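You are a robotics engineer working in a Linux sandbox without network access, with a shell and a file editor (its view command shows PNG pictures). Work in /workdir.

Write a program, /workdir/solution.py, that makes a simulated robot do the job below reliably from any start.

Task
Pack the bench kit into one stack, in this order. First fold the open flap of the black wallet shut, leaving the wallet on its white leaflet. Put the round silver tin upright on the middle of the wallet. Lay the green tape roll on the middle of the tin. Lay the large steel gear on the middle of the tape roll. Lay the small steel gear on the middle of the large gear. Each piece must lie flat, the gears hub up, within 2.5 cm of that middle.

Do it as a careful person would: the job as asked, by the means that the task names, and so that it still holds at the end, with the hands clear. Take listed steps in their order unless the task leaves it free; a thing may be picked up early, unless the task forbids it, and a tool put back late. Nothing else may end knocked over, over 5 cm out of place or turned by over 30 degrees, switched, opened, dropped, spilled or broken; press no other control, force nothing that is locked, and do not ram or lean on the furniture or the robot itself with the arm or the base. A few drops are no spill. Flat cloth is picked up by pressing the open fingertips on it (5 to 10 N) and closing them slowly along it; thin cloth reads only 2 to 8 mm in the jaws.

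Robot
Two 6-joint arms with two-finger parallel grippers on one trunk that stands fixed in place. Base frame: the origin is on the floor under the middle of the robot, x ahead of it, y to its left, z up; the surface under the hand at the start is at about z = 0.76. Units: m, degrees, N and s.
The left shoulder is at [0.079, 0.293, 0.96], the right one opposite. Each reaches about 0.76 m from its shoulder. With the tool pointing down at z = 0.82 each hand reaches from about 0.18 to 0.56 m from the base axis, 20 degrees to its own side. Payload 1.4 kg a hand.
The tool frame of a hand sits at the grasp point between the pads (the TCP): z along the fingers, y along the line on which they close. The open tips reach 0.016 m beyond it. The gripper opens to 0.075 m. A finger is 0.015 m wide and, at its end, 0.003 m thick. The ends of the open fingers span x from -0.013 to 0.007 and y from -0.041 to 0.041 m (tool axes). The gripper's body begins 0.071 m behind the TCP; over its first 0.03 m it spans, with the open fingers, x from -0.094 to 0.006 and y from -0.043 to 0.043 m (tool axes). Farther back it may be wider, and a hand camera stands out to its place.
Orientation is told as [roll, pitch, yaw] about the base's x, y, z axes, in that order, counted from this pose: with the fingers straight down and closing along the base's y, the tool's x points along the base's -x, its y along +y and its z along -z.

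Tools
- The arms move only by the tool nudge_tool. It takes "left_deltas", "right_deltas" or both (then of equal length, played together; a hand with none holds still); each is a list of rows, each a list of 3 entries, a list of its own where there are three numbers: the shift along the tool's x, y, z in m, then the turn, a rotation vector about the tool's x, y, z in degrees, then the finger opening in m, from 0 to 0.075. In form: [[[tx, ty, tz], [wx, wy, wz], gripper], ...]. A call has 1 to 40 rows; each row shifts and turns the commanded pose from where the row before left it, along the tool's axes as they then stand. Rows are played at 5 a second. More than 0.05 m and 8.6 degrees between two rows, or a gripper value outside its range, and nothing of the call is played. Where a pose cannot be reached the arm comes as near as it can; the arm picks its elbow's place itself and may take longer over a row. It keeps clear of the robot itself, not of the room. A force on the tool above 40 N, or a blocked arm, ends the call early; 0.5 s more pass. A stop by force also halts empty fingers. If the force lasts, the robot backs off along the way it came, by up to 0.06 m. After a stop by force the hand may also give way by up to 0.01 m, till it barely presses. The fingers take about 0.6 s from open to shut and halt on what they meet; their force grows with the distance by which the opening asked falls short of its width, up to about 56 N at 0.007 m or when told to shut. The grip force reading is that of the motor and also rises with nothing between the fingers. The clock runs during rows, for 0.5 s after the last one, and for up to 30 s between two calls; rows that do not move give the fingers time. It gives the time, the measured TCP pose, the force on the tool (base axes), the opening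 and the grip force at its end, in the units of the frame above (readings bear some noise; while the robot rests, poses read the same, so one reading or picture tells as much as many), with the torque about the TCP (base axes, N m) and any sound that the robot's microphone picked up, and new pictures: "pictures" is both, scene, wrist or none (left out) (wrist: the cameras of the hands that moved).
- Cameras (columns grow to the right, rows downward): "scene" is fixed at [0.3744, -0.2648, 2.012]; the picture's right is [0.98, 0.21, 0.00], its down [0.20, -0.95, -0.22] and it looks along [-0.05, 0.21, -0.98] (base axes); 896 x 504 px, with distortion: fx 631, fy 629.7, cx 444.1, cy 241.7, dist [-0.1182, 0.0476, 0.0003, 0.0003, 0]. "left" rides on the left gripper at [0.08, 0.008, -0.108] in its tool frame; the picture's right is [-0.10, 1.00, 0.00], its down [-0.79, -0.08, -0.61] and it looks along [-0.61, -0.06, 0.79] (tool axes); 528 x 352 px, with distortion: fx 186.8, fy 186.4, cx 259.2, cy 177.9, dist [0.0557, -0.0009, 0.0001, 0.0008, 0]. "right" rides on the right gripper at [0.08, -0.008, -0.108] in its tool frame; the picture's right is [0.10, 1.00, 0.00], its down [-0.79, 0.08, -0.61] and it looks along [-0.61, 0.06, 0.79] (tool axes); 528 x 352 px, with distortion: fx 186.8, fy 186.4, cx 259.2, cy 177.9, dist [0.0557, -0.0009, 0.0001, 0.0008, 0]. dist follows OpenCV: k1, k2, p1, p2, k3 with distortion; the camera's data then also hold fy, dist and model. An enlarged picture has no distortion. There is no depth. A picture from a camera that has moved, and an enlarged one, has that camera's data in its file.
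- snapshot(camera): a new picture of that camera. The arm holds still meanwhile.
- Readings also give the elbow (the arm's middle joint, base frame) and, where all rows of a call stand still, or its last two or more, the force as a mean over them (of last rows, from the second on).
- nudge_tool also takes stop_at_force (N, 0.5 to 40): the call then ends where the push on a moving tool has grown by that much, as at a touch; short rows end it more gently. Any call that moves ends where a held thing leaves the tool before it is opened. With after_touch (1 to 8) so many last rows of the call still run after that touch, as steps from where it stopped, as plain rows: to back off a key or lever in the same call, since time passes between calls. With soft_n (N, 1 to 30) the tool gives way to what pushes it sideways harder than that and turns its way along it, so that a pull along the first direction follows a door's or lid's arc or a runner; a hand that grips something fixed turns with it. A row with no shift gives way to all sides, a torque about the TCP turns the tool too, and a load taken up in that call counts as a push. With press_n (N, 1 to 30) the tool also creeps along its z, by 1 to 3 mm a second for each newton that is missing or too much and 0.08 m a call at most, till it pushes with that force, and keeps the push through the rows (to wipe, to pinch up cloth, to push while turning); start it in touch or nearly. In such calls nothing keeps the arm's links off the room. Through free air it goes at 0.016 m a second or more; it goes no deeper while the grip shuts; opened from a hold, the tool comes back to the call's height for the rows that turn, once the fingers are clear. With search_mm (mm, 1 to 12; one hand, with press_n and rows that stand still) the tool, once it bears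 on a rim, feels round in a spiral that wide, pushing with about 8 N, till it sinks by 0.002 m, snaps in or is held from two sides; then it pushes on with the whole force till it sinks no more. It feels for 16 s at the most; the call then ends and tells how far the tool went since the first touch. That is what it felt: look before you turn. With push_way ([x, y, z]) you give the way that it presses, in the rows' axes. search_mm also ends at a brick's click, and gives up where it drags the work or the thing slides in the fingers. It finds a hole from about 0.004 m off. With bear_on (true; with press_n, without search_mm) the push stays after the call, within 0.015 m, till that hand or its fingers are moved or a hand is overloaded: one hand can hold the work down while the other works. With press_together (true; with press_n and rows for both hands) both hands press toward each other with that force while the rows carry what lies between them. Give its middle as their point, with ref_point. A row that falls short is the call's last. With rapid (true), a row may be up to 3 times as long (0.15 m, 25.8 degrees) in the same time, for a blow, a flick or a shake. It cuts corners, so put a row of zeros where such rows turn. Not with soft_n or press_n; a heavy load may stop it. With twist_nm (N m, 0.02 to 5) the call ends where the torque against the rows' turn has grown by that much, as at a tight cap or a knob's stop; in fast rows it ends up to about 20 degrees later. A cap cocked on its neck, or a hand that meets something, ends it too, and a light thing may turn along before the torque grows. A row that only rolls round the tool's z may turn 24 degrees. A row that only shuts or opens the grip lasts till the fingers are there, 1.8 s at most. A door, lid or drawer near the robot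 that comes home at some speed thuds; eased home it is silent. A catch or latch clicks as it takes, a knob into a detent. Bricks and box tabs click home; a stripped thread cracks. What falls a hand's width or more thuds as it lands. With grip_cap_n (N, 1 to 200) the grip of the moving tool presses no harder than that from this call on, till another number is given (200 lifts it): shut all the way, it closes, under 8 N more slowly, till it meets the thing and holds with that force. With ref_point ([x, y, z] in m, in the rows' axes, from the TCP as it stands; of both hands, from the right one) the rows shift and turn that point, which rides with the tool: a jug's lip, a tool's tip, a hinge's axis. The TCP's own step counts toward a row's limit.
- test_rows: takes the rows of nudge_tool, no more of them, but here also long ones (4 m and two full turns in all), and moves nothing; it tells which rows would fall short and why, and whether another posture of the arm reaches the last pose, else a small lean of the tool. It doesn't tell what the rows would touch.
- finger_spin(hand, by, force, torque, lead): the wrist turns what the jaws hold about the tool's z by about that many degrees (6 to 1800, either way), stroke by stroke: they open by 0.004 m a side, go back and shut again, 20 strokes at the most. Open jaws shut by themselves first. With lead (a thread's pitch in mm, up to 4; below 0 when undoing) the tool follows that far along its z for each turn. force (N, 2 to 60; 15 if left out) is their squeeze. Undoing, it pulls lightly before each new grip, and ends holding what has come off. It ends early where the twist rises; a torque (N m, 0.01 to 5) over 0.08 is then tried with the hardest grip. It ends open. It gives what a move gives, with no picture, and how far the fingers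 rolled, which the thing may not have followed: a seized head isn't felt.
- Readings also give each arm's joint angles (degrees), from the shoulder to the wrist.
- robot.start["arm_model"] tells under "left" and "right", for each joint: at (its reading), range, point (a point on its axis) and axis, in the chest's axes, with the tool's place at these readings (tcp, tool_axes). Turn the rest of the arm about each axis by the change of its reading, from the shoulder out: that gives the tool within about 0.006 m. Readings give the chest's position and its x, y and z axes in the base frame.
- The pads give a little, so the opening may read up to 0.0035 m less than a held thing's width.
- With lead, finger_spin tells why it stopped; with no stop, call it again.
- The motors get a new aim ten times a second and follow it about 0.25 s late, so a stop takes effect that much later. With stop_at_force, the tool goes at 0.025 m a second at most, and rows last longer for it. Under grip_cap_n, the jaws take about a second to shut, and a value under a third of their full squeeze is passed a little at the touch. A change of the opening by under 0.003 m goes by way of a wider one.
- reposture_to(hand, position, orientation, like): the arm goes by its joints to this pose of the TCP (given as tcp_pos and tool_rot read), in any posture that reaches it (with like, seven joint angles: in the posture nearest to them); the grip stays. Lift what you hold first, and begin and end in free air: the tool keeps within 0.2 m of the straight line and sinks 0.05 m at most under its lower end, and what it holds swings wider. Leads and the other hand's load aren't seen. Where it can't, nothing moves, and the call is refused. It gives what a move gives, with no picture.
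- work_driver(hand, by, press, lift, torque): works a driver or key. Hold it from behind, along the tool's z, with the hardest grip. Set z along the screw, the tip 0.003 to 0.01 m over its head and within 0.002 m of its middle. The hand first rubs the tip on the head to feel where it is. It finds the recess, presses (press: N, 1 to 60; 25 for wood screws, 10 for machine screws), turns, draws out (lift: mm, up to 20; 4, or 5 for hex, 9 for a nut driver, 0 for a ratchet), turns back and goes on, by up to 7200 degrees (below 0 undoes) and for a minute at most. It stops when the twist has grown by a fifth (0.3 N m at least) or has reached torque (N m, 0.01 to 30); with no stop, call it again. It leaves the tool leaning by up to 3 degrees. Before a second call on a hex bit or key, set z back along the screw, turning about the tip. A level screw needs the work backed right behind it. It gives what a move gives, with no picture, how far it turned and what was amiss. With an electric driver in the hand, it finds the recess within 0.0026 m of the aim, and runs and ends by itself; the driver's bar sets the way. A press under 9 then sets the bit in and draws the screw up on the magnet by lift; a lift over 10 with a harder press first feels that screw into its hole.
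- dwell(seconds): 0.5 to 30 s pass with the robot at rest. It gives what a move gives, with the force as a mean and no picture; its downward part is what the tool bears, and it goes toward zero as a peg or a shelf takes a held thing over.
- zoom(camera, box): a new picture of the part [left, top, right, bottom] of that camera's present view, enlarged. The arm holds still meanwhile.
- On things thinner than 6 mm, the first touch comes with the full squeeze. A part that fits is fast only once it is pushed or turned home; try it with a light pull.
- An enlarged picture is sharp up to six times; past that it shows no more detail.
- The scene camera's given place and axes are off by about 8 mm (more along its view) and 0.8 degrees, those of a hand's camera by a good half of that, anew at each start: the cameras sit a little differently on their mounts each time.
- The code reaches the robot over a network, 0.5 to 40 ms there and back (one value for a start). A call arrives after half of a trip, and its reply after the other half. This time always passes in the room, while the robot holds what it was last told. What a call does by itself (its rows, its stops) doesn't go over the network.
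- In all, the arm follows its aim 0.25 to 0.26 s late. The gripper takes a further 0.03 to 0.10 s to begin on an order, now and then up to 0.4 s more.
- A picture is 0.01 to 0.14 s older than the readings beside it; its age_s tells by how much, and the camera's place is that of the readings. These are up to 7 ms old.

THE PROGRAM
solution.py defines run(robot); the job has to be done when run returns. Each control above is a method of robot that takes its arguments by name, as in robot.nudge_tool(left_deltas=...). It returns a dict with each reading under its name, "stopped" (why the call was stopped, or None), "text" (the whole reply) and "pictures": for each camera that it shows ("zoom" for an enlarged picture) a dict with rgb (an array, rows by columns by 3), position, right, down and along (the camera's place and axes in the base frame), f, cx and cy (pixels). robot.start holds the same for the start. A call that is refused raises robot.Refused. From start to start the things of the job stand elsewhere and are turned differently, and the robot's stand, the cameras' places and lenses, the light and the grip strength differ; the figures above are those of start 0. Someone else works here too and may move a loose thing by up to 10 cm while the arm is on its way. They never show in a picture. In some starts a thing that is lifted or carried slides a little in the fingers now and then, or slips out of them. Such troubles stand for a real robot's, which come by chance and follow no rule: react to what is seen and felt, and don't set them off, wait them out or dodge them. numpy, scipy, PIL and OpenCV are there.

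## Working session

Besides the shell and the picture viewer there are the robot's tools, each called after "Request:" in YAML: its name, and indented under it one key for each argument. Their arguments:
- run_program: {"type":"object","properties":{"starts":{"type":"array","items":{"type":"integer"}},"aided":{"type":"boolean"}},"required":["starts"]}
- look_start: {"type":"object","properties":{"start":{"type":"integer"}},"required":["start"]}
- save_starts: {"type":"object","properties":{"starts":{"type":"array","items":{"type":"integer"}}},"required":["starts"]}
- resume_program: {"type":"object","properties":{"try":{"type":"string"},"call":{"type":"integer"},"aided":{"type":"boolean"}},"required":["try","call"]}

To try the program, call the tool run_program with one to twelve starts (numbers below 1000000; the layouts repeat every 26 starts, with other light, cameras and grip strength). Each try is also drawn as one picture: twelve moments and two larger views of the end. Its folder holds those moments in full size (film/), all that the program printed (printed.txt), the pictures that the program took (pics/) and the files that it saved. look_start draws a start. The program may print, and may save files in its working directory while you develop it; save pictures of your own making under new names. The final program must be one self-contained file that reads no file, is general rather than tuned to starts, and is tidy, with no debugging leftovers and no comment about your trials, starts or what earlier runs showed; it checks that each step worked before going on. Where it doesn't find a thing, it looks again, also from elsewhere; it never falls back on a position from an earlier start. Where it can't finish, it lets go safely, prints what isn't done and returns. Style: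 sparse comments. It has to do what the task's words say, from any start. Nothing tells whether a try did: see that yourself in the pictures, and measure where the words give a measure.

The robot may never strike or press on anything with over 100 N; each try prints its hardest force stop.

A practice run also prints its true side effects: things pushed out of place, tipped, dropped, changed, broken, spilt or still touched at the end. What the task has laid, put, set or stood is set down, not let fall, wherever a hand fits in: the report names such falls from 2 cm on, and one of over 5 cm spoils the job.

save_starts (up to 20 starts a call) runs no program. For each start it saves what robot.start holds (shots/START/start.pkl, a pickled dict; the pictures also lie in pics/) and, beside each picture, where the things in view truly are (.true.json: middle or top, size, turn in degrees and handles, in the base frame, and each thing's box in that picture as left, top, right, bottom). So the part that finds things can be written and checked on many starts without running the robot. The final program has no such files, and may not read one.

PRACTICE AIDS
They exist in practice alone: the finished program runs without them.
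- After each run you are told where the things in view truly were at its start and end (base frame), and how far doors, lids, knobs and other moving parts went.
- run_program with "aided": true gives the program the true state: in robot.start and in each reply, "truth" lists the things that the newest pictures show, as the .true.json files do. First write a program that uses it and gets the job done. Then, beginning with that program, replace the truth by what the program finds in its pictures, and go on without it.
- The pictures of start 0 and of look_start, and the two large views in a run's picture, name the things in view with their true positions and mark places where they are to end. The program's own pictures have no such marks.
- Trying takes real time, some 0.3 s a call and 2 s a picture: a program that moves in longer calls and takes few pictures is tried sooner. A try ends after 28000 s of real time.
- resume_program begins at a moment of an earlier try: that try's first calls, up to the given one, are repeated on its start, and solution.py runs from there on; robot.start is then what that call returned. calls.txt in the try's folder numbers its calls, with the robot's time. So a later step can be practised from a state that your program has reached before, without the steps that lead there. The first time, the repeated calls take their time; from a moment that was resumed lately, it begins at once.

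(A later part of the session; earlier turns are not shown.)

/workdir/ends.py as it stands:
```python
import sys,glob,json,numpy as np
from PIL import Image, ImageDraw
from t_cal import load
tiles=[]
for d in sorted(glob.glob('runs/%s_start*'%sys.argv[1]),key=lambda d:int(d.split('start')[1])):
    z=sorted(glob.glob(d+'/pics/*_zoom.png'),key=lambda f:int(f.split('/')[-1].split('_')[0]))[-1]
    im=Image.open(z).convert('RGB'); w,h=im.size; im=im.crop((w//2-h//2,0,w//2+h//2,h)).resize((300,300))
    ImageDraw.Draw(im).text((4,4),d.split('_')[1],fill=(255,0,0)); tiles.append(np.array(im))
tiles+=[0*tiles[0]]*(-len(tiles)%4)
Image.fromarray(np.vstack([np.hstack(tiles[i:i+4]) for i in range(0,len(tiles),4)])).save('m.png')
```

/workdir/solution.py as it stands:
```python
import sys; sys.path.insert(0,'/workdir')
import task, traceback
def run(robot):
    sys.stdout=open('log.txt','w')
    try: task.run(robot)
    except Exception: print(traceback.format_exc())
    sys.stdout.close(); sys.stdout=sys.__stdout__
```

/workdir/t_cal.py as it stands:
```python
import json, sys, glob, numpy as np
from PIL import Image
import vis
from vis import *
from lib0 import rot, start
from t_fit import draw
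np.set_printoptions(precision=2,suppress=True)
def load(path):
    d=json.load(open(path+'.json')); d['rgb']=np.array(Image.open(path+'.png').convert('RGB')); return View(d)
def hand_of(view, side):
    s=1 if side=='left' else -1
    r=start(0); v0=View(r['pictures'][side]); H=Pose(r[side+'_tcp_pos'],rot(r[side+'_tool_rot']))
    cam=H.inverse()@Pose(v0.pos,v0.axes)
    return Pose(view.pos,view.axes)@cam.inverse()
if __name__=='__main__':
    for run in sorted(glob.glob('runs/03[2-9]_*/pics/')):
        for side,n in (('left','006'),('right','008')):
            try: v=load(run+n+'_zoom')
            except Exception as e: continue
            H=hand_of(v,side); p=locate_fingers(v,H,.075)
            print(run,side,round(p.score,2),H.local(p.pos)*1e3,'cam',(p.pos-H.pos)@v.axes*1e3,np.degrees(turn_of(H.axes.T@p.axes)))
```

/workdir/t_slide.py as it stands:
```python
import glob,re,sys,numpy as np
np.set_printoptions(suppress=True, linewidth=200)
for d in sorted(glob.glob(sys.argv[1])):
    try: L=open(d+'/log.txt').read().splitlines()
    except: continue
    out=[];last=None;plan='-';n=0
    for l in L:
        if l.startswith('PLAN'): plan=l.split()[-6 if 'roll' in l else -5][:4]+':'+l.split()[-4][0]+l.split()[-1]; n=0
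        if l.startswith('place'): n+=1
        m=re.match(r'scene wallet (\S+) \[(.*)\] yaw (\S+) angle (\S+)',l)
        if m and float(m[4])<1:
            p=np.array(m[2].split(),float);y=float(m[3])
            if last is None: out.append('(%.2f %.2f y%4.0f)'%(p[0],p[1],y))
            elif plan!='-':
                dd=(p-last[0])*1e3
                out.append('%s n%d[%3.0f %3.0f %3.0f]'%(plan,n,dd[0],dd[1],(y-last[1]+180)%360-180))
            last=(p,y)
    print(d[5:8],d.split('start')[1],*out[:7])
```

```bash
cd /workdir && python3 build.py /workdir/solution.py; grep -E "FAILED|STOP|RELAY|PINCH|dragged|Traceback|Not done" runs/055*/log.txt; python3 t_slide.py 'runs/055*' 2>&1 | tail -12; python3 ends.py 055
```

```text
1919 lines
runs/055_start182/log.txt:dragged [-8.2  8.6  0. ] -3.1
runs/055_start183/log.txt:dragged [-8.7 -5.   0. ] 15.0
runs/055_start183/log.txt:RELAY [0.452 0.019 0.76 ]
runs/055_start183/log.txt:FAILED the small gear could not be lined up with the stack
runs/055_start184/log.txt:dragged [0.8 5.1 0. ] 0.808
runs/055_start184/log.txt:STOP 230.1 0.0315
runs/055_start184/log.txt:FAILED the left arm did not get through (stopped in row 4 (left hand): the held thing left the tool; the commanded pose is now the measured one)
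runs/055_start184/log.txt:FAILED the green tape roll has moved
runs/055_start184/log.txt:STOP 351.0 0.0258
runs/055_start184/log.txt:FAILED the left arm did not get through (stopped in row 18 (left hand): the held thing left the tool; the commanded pose is now the measured one)
runs/055_start184/log.txt:STOP 383.9 0.0238
runs/055_start184/log.txt:FAILED the right arm did not get through (stopped in row 3 (right hand): the held thing left the tool; the commanded pose is now the measured one)
runs/055_start185/log.txt:dragged [ 0.4 -6.3  0. ] 7.1
runs/055_start186/log.txt:PINCH {'side': 'right', 'slant': -30, 'flip': 1, 'until': 50, 'room': 13, 'low': 48, 'risk': 23.7}
runs/055_start186/log.txt:dragged [-64.2  61.6   0. ] 7.8
runs/055_start186/log.txt:dragged [-39.8  18.8   0. ] 9.2
runs/055_start186/log.txt:dragged [-25.6   3.5   0. ] 15.9
runs/055_start187/log.txt:dragged [-2.3  6.   0. ] -3.1
runs/055_start188/log.txt:PINCH {'side': 'left', 'slant': -45, 'flip': 1, 'until': 50, 'room': 17, 'low': 47, 'risk': 26.9}
runs/055_start188/log.txt:dragged [-11.3  41.8   0. ] -3.7
runs/055_start188/log.txt:dragged [-12.3   4.7   0. ] -2.1
runs/055_start188/log.txt:FAILED the silver tin has moved
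runs/055_start188/log.txt:STOP 303.4 0.075
runs/055_start188/log.txt:FAILED the left arm did not get through (held back)
runs/055_start188/log.txt:STOP 508.3 0.0
runs/055_start188/log.txt:FAILED the left arm did not get through (stopped in row 1 (left hand): the held thing left the tool; the commanded pose is now the measured one)
runs/055_start189/log.txt:dragged [-6.6  8.4  0. ] -9.5
runs/055_start190/log.txt:dragged [ 10.4 -12.8   0. ] -2.2
runs/055_start191/log.txt:PINCH {'side': 'right', 'slant': 45, 'flip': -1, 'until': 50, 'room': 38, 'low': 40, 'risk': 46.4}
runs/055_start191/log.txt:dragged [ -9.1 -11.9   0. ] 2.7
runs/055_start192/log.txt:dragged [-23.4  -7.9   0. ] -2.5
runs/055_start193/log.txt:dragged [-8.1 -4.5  0. ] -3.8
055 182 (0.57 0.03 y  88) tin:l39 n3[  0   0  -0] tape:r33 n3[  0   0   0] gear:r39 n3[  0   2  -0] gear:r33 n3[  0   0  -0]
055 183 (0.66 -0.04 y -97) tin:l52 n4[  0   0   0] tape:l50 n3[  0   0   0] gear:r30 n0[  0   0   0] gear:l52 n7[  0  -1  -0] gear:l50 n12[  0   0   0] gear:l52 n3[  1   0   0]
055 184 (0.54 -0.08 y -61) tin:l33 n0[  0   0   0] tin:l33 n3[  1   0   0] tape:r27 n0[  0   0  -0] tape:l30 n0[  0   0   0] tape:r27 n0[  0   0   0] tape:r27 n3[  0   0   0]
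055 185 (0.61 -0.08 y -85) tin:r45 n3[  0  -1   0] tape:r42 n3[  0   0   0] gear:r45 n3[ -1   0   0] gear:r42 n3[  0   0   0]
055 186 (0.48 -0.14 y 136) tin:l39 n3[  0   1  -0] tape:r24 n3[  0   0   0] gear:r48 n3[ -1   1   0] gear:r21 n3[  0   1  -0]
055 187 (0.64 -0.10 y -20) tin:r45 n3[  0  -1  -0] tape:r36 n3[  0   0   0] gear:r33 n3[  1   0   0] gear:r33 n3[  1   0   1]
055 188 (0.46 0.44 y  73) tin:l15 n0[  0   0  -0] tin:l18 n0[  0   0   0] tin:l21 n3[  1   1   2] tape:l27 n3[  0   0   0] gear:l24 n3[  1   1   0] gear:l15 n0[  0   0   0]
055 189 (0.62 -0.00 y  71) tin:l45 n3[  0   1   0] tape:r42 n3[  0   0  -0] gear:r42 n3[  0   1   0] gear:r42 n3[  0   0  -0]
055 190 (0.48 -0.14 y -80) tin:r39 n3[  0   0   0] tape:r24 n3[  0   0  -0] gear:r24 n3[  0  -1  -0] gear:r24 n3[  1   0   0]
055 191 (0.64 -0.12 y -75) tin:r45 n5[ -1   0  -0] tape:r42 n3[  0   0   0] gear:r45 n3[  0  -1  -0] gear:r42 n3[ -1   0  -0]
055 192 (0.53 -0.04 y-166) tin:r36 n3[ -5  -1   0] tape:r30 n3[  0   0   0] gear:r36 n3[  0   0   0] gear:r36 n3[ -1  -1  -0]
055 193 (0.56 0.10 y  70) tin:l30 n3[  0   1  -0] tape:r39 n4[  0  -1  -0] gear:r45 n3[ -1  -1  -1] gear:l33 n3[ -1   2   2]
```

View /workdir/m.png

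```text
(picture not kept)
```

```bash
cd /workdir; head -c 300 solution.py; echo; grep -vE "^\s+(move|rest|ease|lower|nudge)" runs/055_start186/log.txt | cut -c1-200 | head -50
```

```text
"""Folds the wallet shut, then stacks the tin, the tape roll and both gears on it.

Things are found by fitting edge models to the scene picture, and measured again with the
camera of the hand that is about to touch them. Lengths are in metres.
"""
from contextlib import suppress
from copy import co
fingers left 0.993 [-2.3 -1.8  6. ]
fingers right 0.995 [ 6.3 -2.  -0.5]
scene wallet 0.9 [ 0.409 -0.089  0.77 ] yaw 143.9 angle 161.4
wallet right 0.97 off [-30.4  -1.5  -4.7] angle 151.3 skew [ 3.4 -4.7  5.8]
drift right [-19.   10.3  -0. ]
{'side': 'left', 'turned': -20, 'tilt': 62, 'spin': -70, 'across': 0.022, 'slant': np.float64(0.12), 'gap': 50, 'room': 19, 'low': 32, 'risk': 24.0} (30, 15, -90, 0.018, 48) 60.0
      stall 18.4(-2.3) 4.6(-3.4) 1.8(2.2) 1.3(4.5) 0.3(3.0) [5.7 2.4]
pinned [6.2 2.5 0.3] [1.6 0.6 4. ]
viewpoint 4.28 [ 68.  53. 107.] [10.  5. -0.]
wallet left 0.853 off [ 2.7  1.1 15.2] angle 149.6 skew [ 0.4  2.8 -5.9]
under [-0.5 -0.5  1.1] [-0.6  2.7  2.2]
scene wallet 0.955 [ 0.453 -0.126  0.771] yaw 138.5 angle 115.4
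wallet right 0.922 off [-12.7  -8.6  -8.7] angle 113.7 skew [ 0.5 -5.7  6.4]
drift right [-15.2   7.3  -0. ]
PINCH {'side': 'right', 'slant': -30, 'flip': 1, 'until': 50, 'room': 13, 'low': 48, 'risk': 23.7}
viewpoint 4.3 [-75.  18.  30.] [0. 0. 0.]
wallet right 0.992 off [-10.7 -22.9 -10.9] angle 113.5 skew [-0.2 -4.1  5.9]
pinched 8.7 [ 0.2  1.5 -0.9]
scene wallet 0.896 [ 0.467 -0.136  0.771] yaw 136.6 angle 48.9
wallet right 1.0 off [-12.1   1.3  -2.6] angle 48.5 skew [-1.9 -5.7  6. ]
         TEXT heard: thud
      stall 5.3(-2.7) 4.6(4.6) 3.7(3.1) 3.5(3.8) [-0.1  0.4]
pressed [-0.1  0.4  3.5] [-0.7  0.5  5.9]
scene wallet 0.983 [ 0.478 -0.145  0.771] yaw 136.2 angle 0.0
wallet right 0.982 off [-14.6   6.5  -5.6] angle 0.0 skew [-1.8 -5.3  6.1]
drift right [-17.7   7.3  -0. ]
dragged [-64.2  61.6   0. ] 7.8
      stall 16.9(-1.8) 7.2(-0.8) 7.2(7.2) 6.8(3.6) [3.9 0.3]
pinned [5.1 0.8 6.5] [-4.8 -1.1  5.4]
scene wallet 0.992 [ 0.455 -0.101  0.771] yaw 134.7 angle 0.0
wallet right 0.991 off [-11.2   3.2  -7.5] angle 0.0 skew [-1.9 -4.8  5.7]
drift right [-18.    3.8  -0. ]
dragged [-39.8  18.8   0. ] 9.2
      stall 17.4(-0.5) 9.0(1.0) 8.5(8.5) 8.3(3.8) [ 0.3 -0.4]
pinned [1.2 0.3 7.8] [-7.2 -0.9 11.8]
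scene wallet 0.981 [ 0.445 -0.082  0.771] yaw 128.0 angle 0.0
wallet right 0.997 off [-8.5  5.3 -9.5] angle 0.0 skew [-2.2 -3.9  5.7]
drift right [-19.4   2.   -0. ]
dragged [-25.6   3.5   0. ] 15.9
scene wallet 0.984 [ 0.445 -0.082  0.771] yaw 128.1 angle 0.0
found silver tin [0.497 0.089 0.75 ] 0.862
PLAN silver tin left 0.0 39 39
trim [-0. -0. -0.]
see silver tin 0.878 off [-8.6  8.9  6.1] lean [-1.5 -3.1]
see silver tin 0.878 off [ 1.9 -1.6  1. ] lean [-1.7 -3.6]
at grip [ 0.077  0.529 -0.062] [-4.5  1.4  1.3]
gripped 70.6
see silver tin 0.837 off [0.937 0.958 0.712] lean [0.375 0.254]
wallet left 0.999 off [-16.6   2.    9.6] angle 0.0 skew [1.9 1.2 0.3]
drift left [-19.3   6.    0. ]
```

```bash
cd /workdir && grep -vE "^\s+(move|rest|ease|lower|nudge)" runs/055_start187/log.txt | cut -c1-170 | head -70
```

```text
fingers left 0.977 [ 2.1  1.4 -1.2]
fingers right 0.995 [ 1.5  0.1 -4. ]
scene wallet 0.994 [ 0.632 -0.094  0.771] yaw -22.6 angle 156.6
wallet right 0.994 off [-0.6 -9.9 -1.1] angle 151.7 skew [ 0.4 -3.4  5.8]
drift right [ 6.9 -1.6  0. ]
{'side': 'right', 'turned': 20, 'tilt': 54, 'spin': -45, 'across': 0.031, 'slant': np.float64(0.98), 'gap': 28, 'room': 13, 'low': 22, 'risk': 30.7} (30, 40, 45, 0.018, 3
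wallet left 0.924 off [ 1.7 -9.4 -2.8] angle 148.8 skew [ 0.1 -2.3  1.5]
drift left [ 9.3 -6.5  0. ]
      stall 12.7(-6.4) 2.8(2.8) 2.6(4.8) 0.5(1.9) 0.8(4.3) [ 4.1 -3.2]
pinned [ 3.5 -3.8  0.2] [-2.2  1.9  3.6]
viewpoint 3.91 [-187.  -47.  123.] [17. 16. -0.]
wallet right 0.918 off [  7.8 -17.2  -8.9] angle 150.8 skew [ 0.9 -1.4  3.8]
under [ 0.8  1.4 -2.3] [2.2 0.5 1.1]
scene wallet 0.996 [ 0.643 -0.095  0.77 ] yaw -18.1 angle 146.8
wallet right 0.998 off [-6.6 -7.7  0.1] angle 146.6 skew [ 1.2 -1.4  5.9]
drift right [1.2 1.7 0. ]
{'side': 'right', 'turned': 20, 'tilt': 62, 'spin': -45, 'across': 0.031, 'slant': np.float64(0.95), 'gap': 30, 'room': 24, 'low': 30, 'risk': 34.6} (15, 40, 45, 0.018, 4
wallet left 0.925 off [-5.2 -1.7 -1.5] angle 145.0 skew [0.6 0.4 1.4]
drift left [ 4.7 -4.6 -0. ]
      stall 21.1(0.3) 6.0(-2.0) 6.0(6.0) 5.0(3.0) 4.9(3.9) [ 6.8 -2.9]
pinned [ 7.1 -3.9  4.2] [-7.4  4.5  4.4]
viewpoint 3.83 [-186.  -37.   87.] [16. 16. -0.]
wallet right 0.93 off [ 10.  -14.9  -7.4] angle 145.9 skew [ 0.3 -1.2  5.2]
under [-1.1  1.1 -3.4] [-13.7  -1.6   2.4]
scene wallet 0.983 [ 0.652 -0.091  0.771] yaw -13.4 angle 108.4
wallet right 0.993 off [-1.6 -6.9 -1. ] angle 112.1 skew [ 0.3 -1.   5.1]
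drift right [0.3 2.6 0. ]
{'side': 'right', 'turned': 30, 'tilt': 62, 'spin': -45, 'across': 0.022, 'slant': np.float64(0.82), 'gap': 26, 'room': 16, 'low': 36, 'risk': 5.9} (30, 40, 45, 0, 27) 75
wallet left 0.951 off [-2.  -4.8  3.6] angle 116.0 skew [-0.   3.8  0.9]
drift left [-5.6 -8.1 -0. ]
      stall 15.4(-5.1) 12.4(4.4) 8.6(0.2) 3.3(3.3) 3.1(3.8) 2.7(3.6) [ 5.1 -2.6]
pinned [ 6.4 -3.4  2.4] [-4.9  4.   6.4]
viewpoint 3.96 [-174.  -72.   72.] [16. 16. -0.]
wallet right 0.911 off [  6.7 -15.6  -7.9] angle 114.3 skew [ 0.4 -1.2  5.1]
under [ 0.1 -0.3  2.6] [15.1  1.5 -2.3]
scene wallet 0.998 [ 0.646 -0.091  0.771] yaw -15.2 angle 24.5
wallet right 0.964 off [ -0.1 -14.4  -4.3] angle 27.7 skew [-1.8  1.2  5.2]
         TEXT heard: thud
      stall 8.5(8.5) 8.2(3.7) [5.  0.7]
pressed [5.  0.7 8.2] [-0.3 -0.7  5.6]
scene wallet 0.993 [ 0.635 -0.097  0.771] yaw -19.5 angle 0.0
wallet right 0.989 off [ -1.5 -14.9  -4.6] angle 0.0 skew [-0.5  0.1  5.4]
drift right [-1.1 -4.  -0. ]
dragged [-2.3  6.   0. ] -3.1
scene wallet 0.997 [ 0.635 -0.097  0.771] yaw -19.5 angle 0.0
found silver tin [0.527 0.107 0.753] 0.923
PLAN silver tin right 0.0 45 45
trim [ 0.  0. -0.]
see silver tin 0.87 off [ 3.6  4.7 -0.7] lean [3.1 1.7]
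see silver tin 0.812 off [1.  2.1 1.4] lean [3.4 2. ]
at grip [ 1.4 -0.4  1.2] [ 2.7  3.5 -2.2]
gripped 70.6
   poor 0.736
see silver tin 0.736 off [2.5 1.5 2.4] lean [-0.027 -0.516]
wallet right 0.997 off [ 4.6 -1.3 -5.7] angle 0.0 skew [-3.7  0.5  4.4]
drift right [ 3.3 -3.8 -0. ]
place 0 miss [ 31.6  11.4 -51.5] tip [ 3.7 -0.2]
see silver tin 0.749 off [-0.012  0.688 -0.165] lean [ 4.  -0.6]
wallet right 0.965 off [-0.3  1.4  1.6] angle 0.0 skew [-3.9  0.3  4.8]
place 1 miss [ -1.8   1.  -15.8] tip [-0.065  0.134]
see silver tin 0.8 off [ 0.276 -0.61   0.309] lean [ 3.9 -0.6]
wallet right 0.969 off [ 0.169 -0.017  0.726] angle 0.0 skew [-4.1  0.2  5.3]
place 2 miss [-0.7  1.4 -2.2] tip [0.144 0.195]
scene wallet 0.999 [ 0.635 -0.098  0.771] yaw -19.9 angle 0.0
stacked? silver tin 1.0 [-4.1  1.   0. ]
found green tape roll [ 0.453 -0.078  0.759] 0.954
PLAN green tape roll right 0.0 36 36
trim [ 0.143  0.397 -0.   ]
see green tape roll 0.977 off [-3.9  1.5 -1.8] lean [2.4 1.9]
see green tape roll 0.962 off [-1.3  2.   0.5] lean [2.3 2.1]
```

View /workdir/runs/055_start186/film.png

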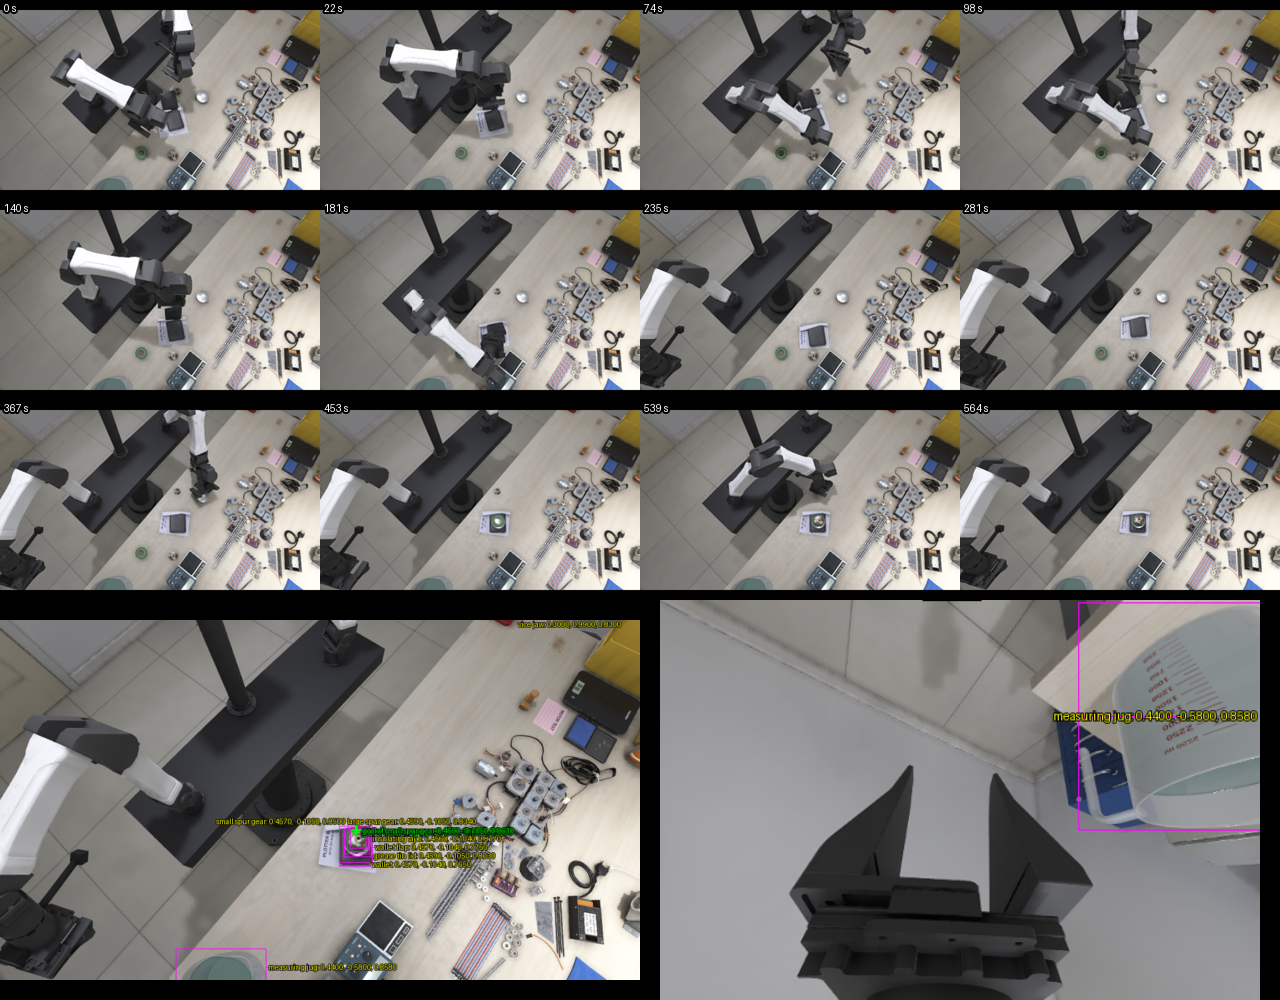

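```bash
cd /workdir && grep -vE "^[0-9]+ [0-9.]+ s [a-z_]+$" runs/055_start186/calls.txt | head; cat runs/055_start186/printed.txt | head; grep -n "TEXT\|STOP" runs/055_start186/log.txt; sed -n 1,100p runs/055_start186/calls.txt | awk '{printf "%s:%s:%s ", $1,$2,substr($4,1,4)}'; echo; sed -n 1,75p runs/055_start186/log.txt | cut -c1-170; grep -n "#D" arm.py | cut -c1-220
```

```text
89:         TEXT heard: thud
1:6.8:nudg 2:11.9:nudg 3:12.0:snap 4:12.0:zoom 5:12.6:snap 6:12.6:zoom 7:13.1:snap 8:16.9:zoom 9:18.1:repo 10:22.4:nudg 11:23.4:nudg 12:24.4:dwel 13:26.9:nudg 14:28.0:dwel 15:28.0:zoom 16:48.4:nudg 17:49.4:nudg 18:50.4:dwel 19:51.5:nudg 20:52.6:dwel 21:53.7:nudg 22:54.8:dwel 23:55.7:nudg 24:56.7:dwel 25:58.5:nudg 26:60.2:nudg 27:61.4:nudg 28:62.5:nudg 29:63.7:nudg 30:64.5:nudg 31:65.2:nudg 32:66.0:repo 33:74.2:nudg 34:75.3:nudg 35:76.3:dwel 36:78.1:nudg 37:79.1:dwel 38:79.2:zoom 39:86.1:nudg 40:87.6:dwel 41:88.8:nudg 42:89.5:nudg 43:89.6:zoom 44:90.5:nudg 45:91.5:nudg 46:92.4:nudg 47:93.2:nudg 48:93.2:zoom 49:94.2:nudg 50:95.3:nudg 51:96.5:nudg 52:97.6:nudg 53:98.6:nudg 54:99.7:nudg 55:100.9:nudg 56:102.0:nudg 57:103.0:nudg 58:103.9:nudg 59:104.9:nudg 60:105.9:nudg 61:106.9:nudg 62:106.9:zoom 63:108.3:nudg 64:110.2:nudg 65:115.6:nudg 66:116.6:nudg 67:117.5:nudg 68:118.5:nudg 69:119.4:nudg 70:120.4:nudg 71:121.9:nudg 72:130.5:nudg 73:130.5:snap 74:133.4:zoom 75:134.8:repo 76:139.5:nudg 77:140.5:nudg 78:141.5:dwel 79:144.1:nudg 80:145.1:dwel 81:145.2:zoom 82:150.4:nudg 83:151.5:nudg 84:152.5:nudg 85:154.4:nudg 86:154.5:zoom 87:158.2:nudg 88:160.3:nudg 89:160.4:zoom 90:165.8:nudg 91:167.3:nudg 92:167.3:zoom 93:168.7:nudg 94:168.7:zoom 95:170.5:nudg 96:170.6:zoom 97:172.3:nudg 98:172.3:zoom 99:174.1:nudg 100:174.2:zoom 
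fingers left 0.993 [-2.3 -1.8  6. ]
fingers right 0.995 [ 6.3 -2.  -0.5]
scene wallet 0.9 [ 0.409 -0.089  0.77 ] yaw 143.9 angle 161.4
         move [ 0.1  0.8 -1.8] [-0.  -0.3  0.6]  lag [-0.34  0.31 -0.24  0.18] lead [-0.2   0.69 -0.34  0.2 ] room 21
         move [-1.6 -0.2 -2.4] [ 0.5 -0.2  1.5]  lag [-0.33  0.15 -0.12  0.02] lead [-0.2   0.31  0.34 -0.2 ] room 32
wallet right 0.97 off [-30.4  -1.5  -4.7] angle 151.3 skew [ 3.4 -4.7  5.8]
drift right [-19.   10.3  -0. ]
{'side': 'left', 'turned': -20, 'tilt': 62, 'spin': -70, 'across': 0.022, 'slant': np.float64(0.12), 'gap': 50, 'room': 19, 'low': 32, 'risk': 24.0} (30, 15, -90, 0.018, 
         move [-0.8 -1.1 -1.5] [0.8 0.2 2. ]  lag [-0.16  0.51 -0.53 -0.04] lead [-0.2   0.73 -0.34  0.2 ] room 32
         move [-1.5  1.5  0.9] [ 1.3 -0.3  1.7]  lag [-0.02  0.73  0.11 -0.44] lead [ 0.2   0.77  0.26 -0.2 ] room 32
         move [-0.4  0.3 -0.5] [ 1.5 -0.4  1.9]  lag [-0.38  0.77 -0.09 -0.06] lead [-0.2   0.8   0.34 -0.2 ] room 32
         move [ 0.6  0.2 -0.2] [ 1.3 -0.5  1.9]  lag [-0.37  0.61  0.11 -0.12] lead [-0.2   0.81  0.24 -0.2 ] room 32
         move [-0.4 -0.4  0.7] [ 1.4 -0.4  1.7]  lag [-0.32  0.56  0.48 -0.63] lead [-0.2   0.81  0.34 -0.2 ] room 41
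         nudge [-0.5  1.5 -2.3] [ 1.6 -0.9  2.5]  lag [-0.18  0.54  0.58 -0.47] lead [ 0.13  0.82  1.1  -1.15] room 44
         nudge [-2.3 -0.9 -3.4] [ 2.4 -0.6  3.7]  lag [-0.34  0.51  0.26 -0.33] lead [-0.2   0.82  1.24 -1.15] room 46
         nudge [4.5 2.4 2.2] [ 2.4 -0.6  3.7] c lag [-0.02  0.53 -0.23 -0.58] lead [ 0.2   0.82 -0.34 -1.34] room 46
         nudge [6.1 1.4 4.5] [ 2.4 -0.6  3.7] c lag [-0.28 -0.92  1.19 -0.9 ] lead [-0.2  -0.82  0.79 -1.35] room 48
      stall 18.4(-2.3) 4.6(-3.4) 1.8(2.2) 1.3(4.5) 0.3(3.0) [5.7 2.4]
pinned [6.2 2.5 0.3] [1.6 0.6 4. ]
viewpoint 4.28 [ 68.  53. 107.] [10.  5. -0.]
         move [ 0.9 -0.2 -2.3] [-0.3  0.1  0.8]  lag [-0.27  0.33  0.08  0.35] lead [-0.2   0.57  0.34 -0.2 ] room 14
         move [ 0.1  0.8 -1. ] [-0.3 -0.2  1.2]  lag [-0.23  0.32  0.48 -0.46] lead [-0.2   0.57  0.34 -0.2 ] room 14
wallet left 0.853 off [ 2.7  1.1 15.2] angle 149.6 skew [ 0.4  2.8 -5.9]
         move [-0.6  0.7 -1.1] [-0.1 -0.4  1.6]  lag [ 0.43  0.29  0.39 -0.75] lead [ 0.2   0.42  0.34 -0.2 ] room 14
         nudge [ 0.6 -0.6  1.7] [-0.1 -0.4  1.6] c lag [ 0.41  0.54  0.56 -0.93] lead [ 0.34  0.79  0.54 -1.35] room 14
         nudge [-0.4 -0.2 -0.7] [-0.1 -0.4  1.6] c lag [ 0.37  0.5   0.63 -0.92] lead [ 0.32  1.07  0.68 -1.35] room 14
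      lower 1.7(1.7) -0.7(-0.7) [-0.4 -0.2]
         move [ 0.  -0.8  3.2] [-0.1 -0.4  1.6] c lag [ 0.45  1.04 -0.18 -1.14] lead [ 0.2   0.43 -0.34 -0.2 ] room 15
         move [-0.   0.2  2.2] [-0.1 -0.4  1.6] c lag [ 0.59  1.12 -0.22 -1.45] lead [ 0.2   0.45 -0.34 -0.2 ] room 17
         move [-0.2  0.1  1. ] [-0.1 -0.4  1.6] c lag [ 0.5   0.71 -0.28 -0.96] lead [ 0.2   0.47 -0.34 -0.2 ] room 19
         move [-0.5 -0.5  1.1] [-0.1 -0.4  1.6] c lag [ 0.38  0.72 -0.22 -1.01] lead [ 0.2   0.48 -0.34 -0.2 ] room 20
under [-0.5 -0.5  1.1] [-0.6  2.7  2.2]
         move [1.  0.7 2.6] [-0.1 -0.4  1.6] c lag [ 0.2   0.1  -0.2  -0.86] lead [-0.2  -0.48 -0.34  0.2 ] room 21
         move [-0.9 -0.7  1.6] [-0.1 -0.4  1.6] c lag [ 0.08 -0.3  -0.33 -0.24] lead [ 0.12 -0.49 -0.34  0.2 ] room 22
         move [-0.8 -0.3 -0.2] [-0.1 -0.4  1.6] c lag [-0.09 -0.53 -0.2  -0.56] lead [-0.2  -0.51 -0.34  0.2 ] room 24
         move [-0.6  0.3 -0.1] [-0.1 -0.4  1.6] c lag [-0.1  -0.42 -0.19 -0.76] lead [-0.2  -0.52 -0.34  0.2 ] room 26
         move [-1.   0.  -1.6] [-0.1 -0.4  1.6] c lag [-0.19 -0.29 -0.36 -0.07] lead [-0.2   0.01 -0.34  0.2 ] room 29
         move [-2.   0.7 -3.4] [-0.1 -0.4  1.6] c lag [-0.31  0.34 -0.32 -0.74] lead [-0.2   0.55 -0.34  0.2 ] room 31
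         move [-1.8  1.1 -3.9] [-0.1 -0.4  1.6] c lag [-0.13  0.29 -0.39 -0.64] lead [-0.2   0.57 -0.34  0.2 ] room 34
         move [-1.5  0.5 -2.4] [-0.1 -0.4  1.6] c lag [-0.1   0.43 -0.27 -0.69] lead [-0.2   0.59 -0.34  0.2 ] room 36
         move [-0.7  1.  -0.3] [-0.1 -0.4  1.6] c lag [-0.05  0.71 -0.39 -0.45] lead [-0.2   0.61 -0.34  0.2 ] room 39
         move [-0.9 -1.   0.2] [-0.1 -0.4  1.6] c lag [-0.34  0.51 -0.2  -0.41] lead [-0.2   0.63 -0.34 -0.01] room 39
         move [-1.  -1.1  1.2] [-0.1 -0.4  1.6] c lag [-0.39  0.62 -0.35 -0.09] lead [-0.2   0.66 -0.34 -0.08] room 39
         move [-1.2 -0.3 -1.1] [-0.1 -0.4  1.6] c lag [-0.25  0.47 -0.45  0.11] lead [-0.2   0.68 -0.34  0.2 ] room 38
         move [-0.3 -0.6 -0.8] [-0.1 -0.4  1.6] c lag [-0.11  0.41 -0.19 -0.46] lead [-0.2   0.7  -0.34 -0.2 ] room 38
         move [ 9.9  4.9 18.9] [ 2.4 -0.6  3.7] c lag [0.27 0.83 0.18 0.57] lead [ 0.2  -0.83 -0.34  0.2 ] room 43
         move [ 0.2  0.4 -1.4] [-0.1 -0.4  1.6] c lag [-0.08  0.44 -0.2  -0.68] lead [-0.2   0.71 -0.34 -0.2 ] room 38
         move [-0.7 -0.4 -0.3] [-0.1 -0.4  1.6] c lag [-0.25  0.69  0.01 -1.3 ] lead [-0.2   0.73 -0.34 -0.2 ] room 38
         move [-2.7  0.5 -2.2] [-0.1 -0.4  1.6] c lag [-0.35  0.82 -0.34 -1.45] lead [-0.2   0.74 -0.34 -0.2 ] room 38
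         move [-2.3  0.4 -2.2] [-0.1 -0.4  1.6] c lag [-0.37  0.75 -0.32 -1.26] lead [-0.2   0.75 -0.34 -0.2 ] room 38
         move [-2.2  0.1 -1.1] [-0.1 -0.4  1.6] c lag [-0.3   0.82 -0.42 -0.95] lead [-0.2   0.76 -0.34 -0.2 ] room 38
         move [ 0.3 -2.1  4.1] [-0.1 -0.4  1.6] c lag [ 0.25 -0.57  0.77 -0.34] lead [ 0.2  -0.72  0.34  0.2 ] room 38
scene wallet 0.955 [ 0.453 -0.126  0.771] yaw 138.5 angle 115.4
         move [-2.1  0.5 -0. ] [ 0.7 -0.2  0. ]  lag [-0.45  1.1  -0.86  0.33] lead [-0.2   0.71 -0.34  0.2 ] room 20
         move [-1.1 -0.3 -0.2] [ 1.1 -0.   0.1]  lag [-0.25  0.8   0.19 -0.44] lead [-0.2   0.71  0.34 -0.2 ] room 32
wallet right 0.922 off [-12.7  -8.6  -8.7] angle 113.7 skew [ 0.5 -5.7  6.4]
drift right [-15.2   7.3  -0. ]
PINCH {'side': 'right', 'slant': -30, 'flip': 1, 'until': 50, 'room': 13, 'low': 48, 'risk': 23.7}
viewpoint 4.3 [-75.  18.  30.] [0. 0. 0.]
         move [-1.3 -0.9 -0. ] [1.5 0.3 0.1]  lag [-0.1   0.68  0.27 -0.72] lead [ 0.2   0.5   0.34 -0.2 ] room 41
         move [1.1 0.1 1.8] [ 1.2  0.3 -0.5]  lag [-0.42  0.86 -0.29 -0.27] lead [-0.2   0.54 -0.25 -0.2 ] room 41
         move [-0.7 -1.6  0. ] [ 1.4  0.8 -0.6]  lag [-0.29  1.11 -0.07 -0.42] lead [-0.2   0.54  0.34 -0.2 ] room 52
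wallet right 0.992 off [-10.7 -22.9 -10.9] angle 113.5 skew [-0.2 -4.1  5.9]
         move [-0.1 -0.4 -0.3] [ 1.4  1.  -0.4]  lag [-0.31  0.97 -0.07 -0.19] lead [-0.2   0.6   0.34 -0.2 ] room 52
         move [-2.  -0.1 -1.7] [ 1.4  1.  -0.4] c lag [-0.39  0.84 -0.74 -0.52] lead [-0.2   0.65 -0.34 -0.2 ] room 54
pinched 8.7 [ 0.2  1.5 -0.9]
         move [-0.8  0.6 -3.9] [ 1.4  1.  -0.4] c lag [-0.41 -0.14 -0.85  0.58] lead [-0.2   0.07 -0.34  0.2 ] room 58
         move [-1.1  0.2 -2.6] [ 1.4  1.  -0.4] c lag [-0.27  0.72 -0.82  0.28] lead [-0.2   0.69 -0.34  0.2 ] room 63
         move [-0.9  1.1 -1.3] [ 1.4  1.  -0.4] c lag [-0.35  0.88 -0.72  0.19] lead [-0.2   0.72 -0.34  0.2 ] room 60
         move [-0.9  1.2  1.5] [ 1.4  1.  -0.4] c lag [-0.19  1.23 -0.64 -0.06] lead [-0.2   0.76 -0.34  0.2 ] room 54
         move [-0.9  1.5  4.9] [ 1.4  1.  -0.4] c lag [-0.14  1.36 -0.12 -0.87] lead [-0.2   0.8  -0.34  0.2 ] room 47
         move [-0.6  2.4  8. ] [ 1.4  1.  -0.4] c lag [-0.1   1.61 -0.07 -0.98] lead [-0.2   0.85 -0.34  0.2 ] room 38
         move [ 0.3  4.  11.5] [ 1.4  1.  -0.4] c lag [-0.17  1.82  0.01 -1.05] lead [-0.2   0.89 -0.34  0.2 ] room 28
         move [ 1.3  3.3 -0.5] [ 1.4  1.  -0.4] c lag [-0.46 -0.02 -0.06  0.04] lead [-0.2   0.2  -0.34  0.2 ] room 14
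scene wallet 0.896 [ 0.467 -0.136  0.771] yaw 136.6 angle 48.9
146:        self.force = np.array(reply[side + "_force"])  #D
174:            odd = [l for l in reply["text"].splitlines() if not l.startswith(("left_", "right_", "time", "chest", "stops so far")) and "allow a turn" not in l]  #D
175:            if odd: print("         TEXT", *odd)  #D
178:                print("STOP", reply["time"], self.width)  #D
245:        print("         nudge" if firm else "         move", np.round((self.pose.pos - last.pos) * 1e3, 1), np.round(self.bias * 1e3, 1), "" if free else "c", "lag", np.round(np.degrees(self.aim - self.q)[:4], 2), "l
254:            print("         rest", np.round((self.pose.pos - before) * 1e3, 1))  #D
280:        trace = []  #D
294:            trace.append("%.1f(%.1f)" % ((self.pose.pos[2] - pos[2]) * 1e3, (sink - sunk) * 1e3))  #D
296:                print("      stall", *trace, np.round((self.pose.pos - pos)[:2] * 1e3, 1))  #D
298:        print("      lower", *trace, np.round((self.pose.pos - pos)[:2] * 1e3, 1))  #D
307:        trace = []  #D
312:            trace.append("%.1f(%.1f %.1f)" % (gap * 1e3, aside[0] * 1e3, aside[2] * 1e3))  #D
322:        print("         ease", *trace, "room %.0f" % self.chain.margin(self.pose))  #D
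```

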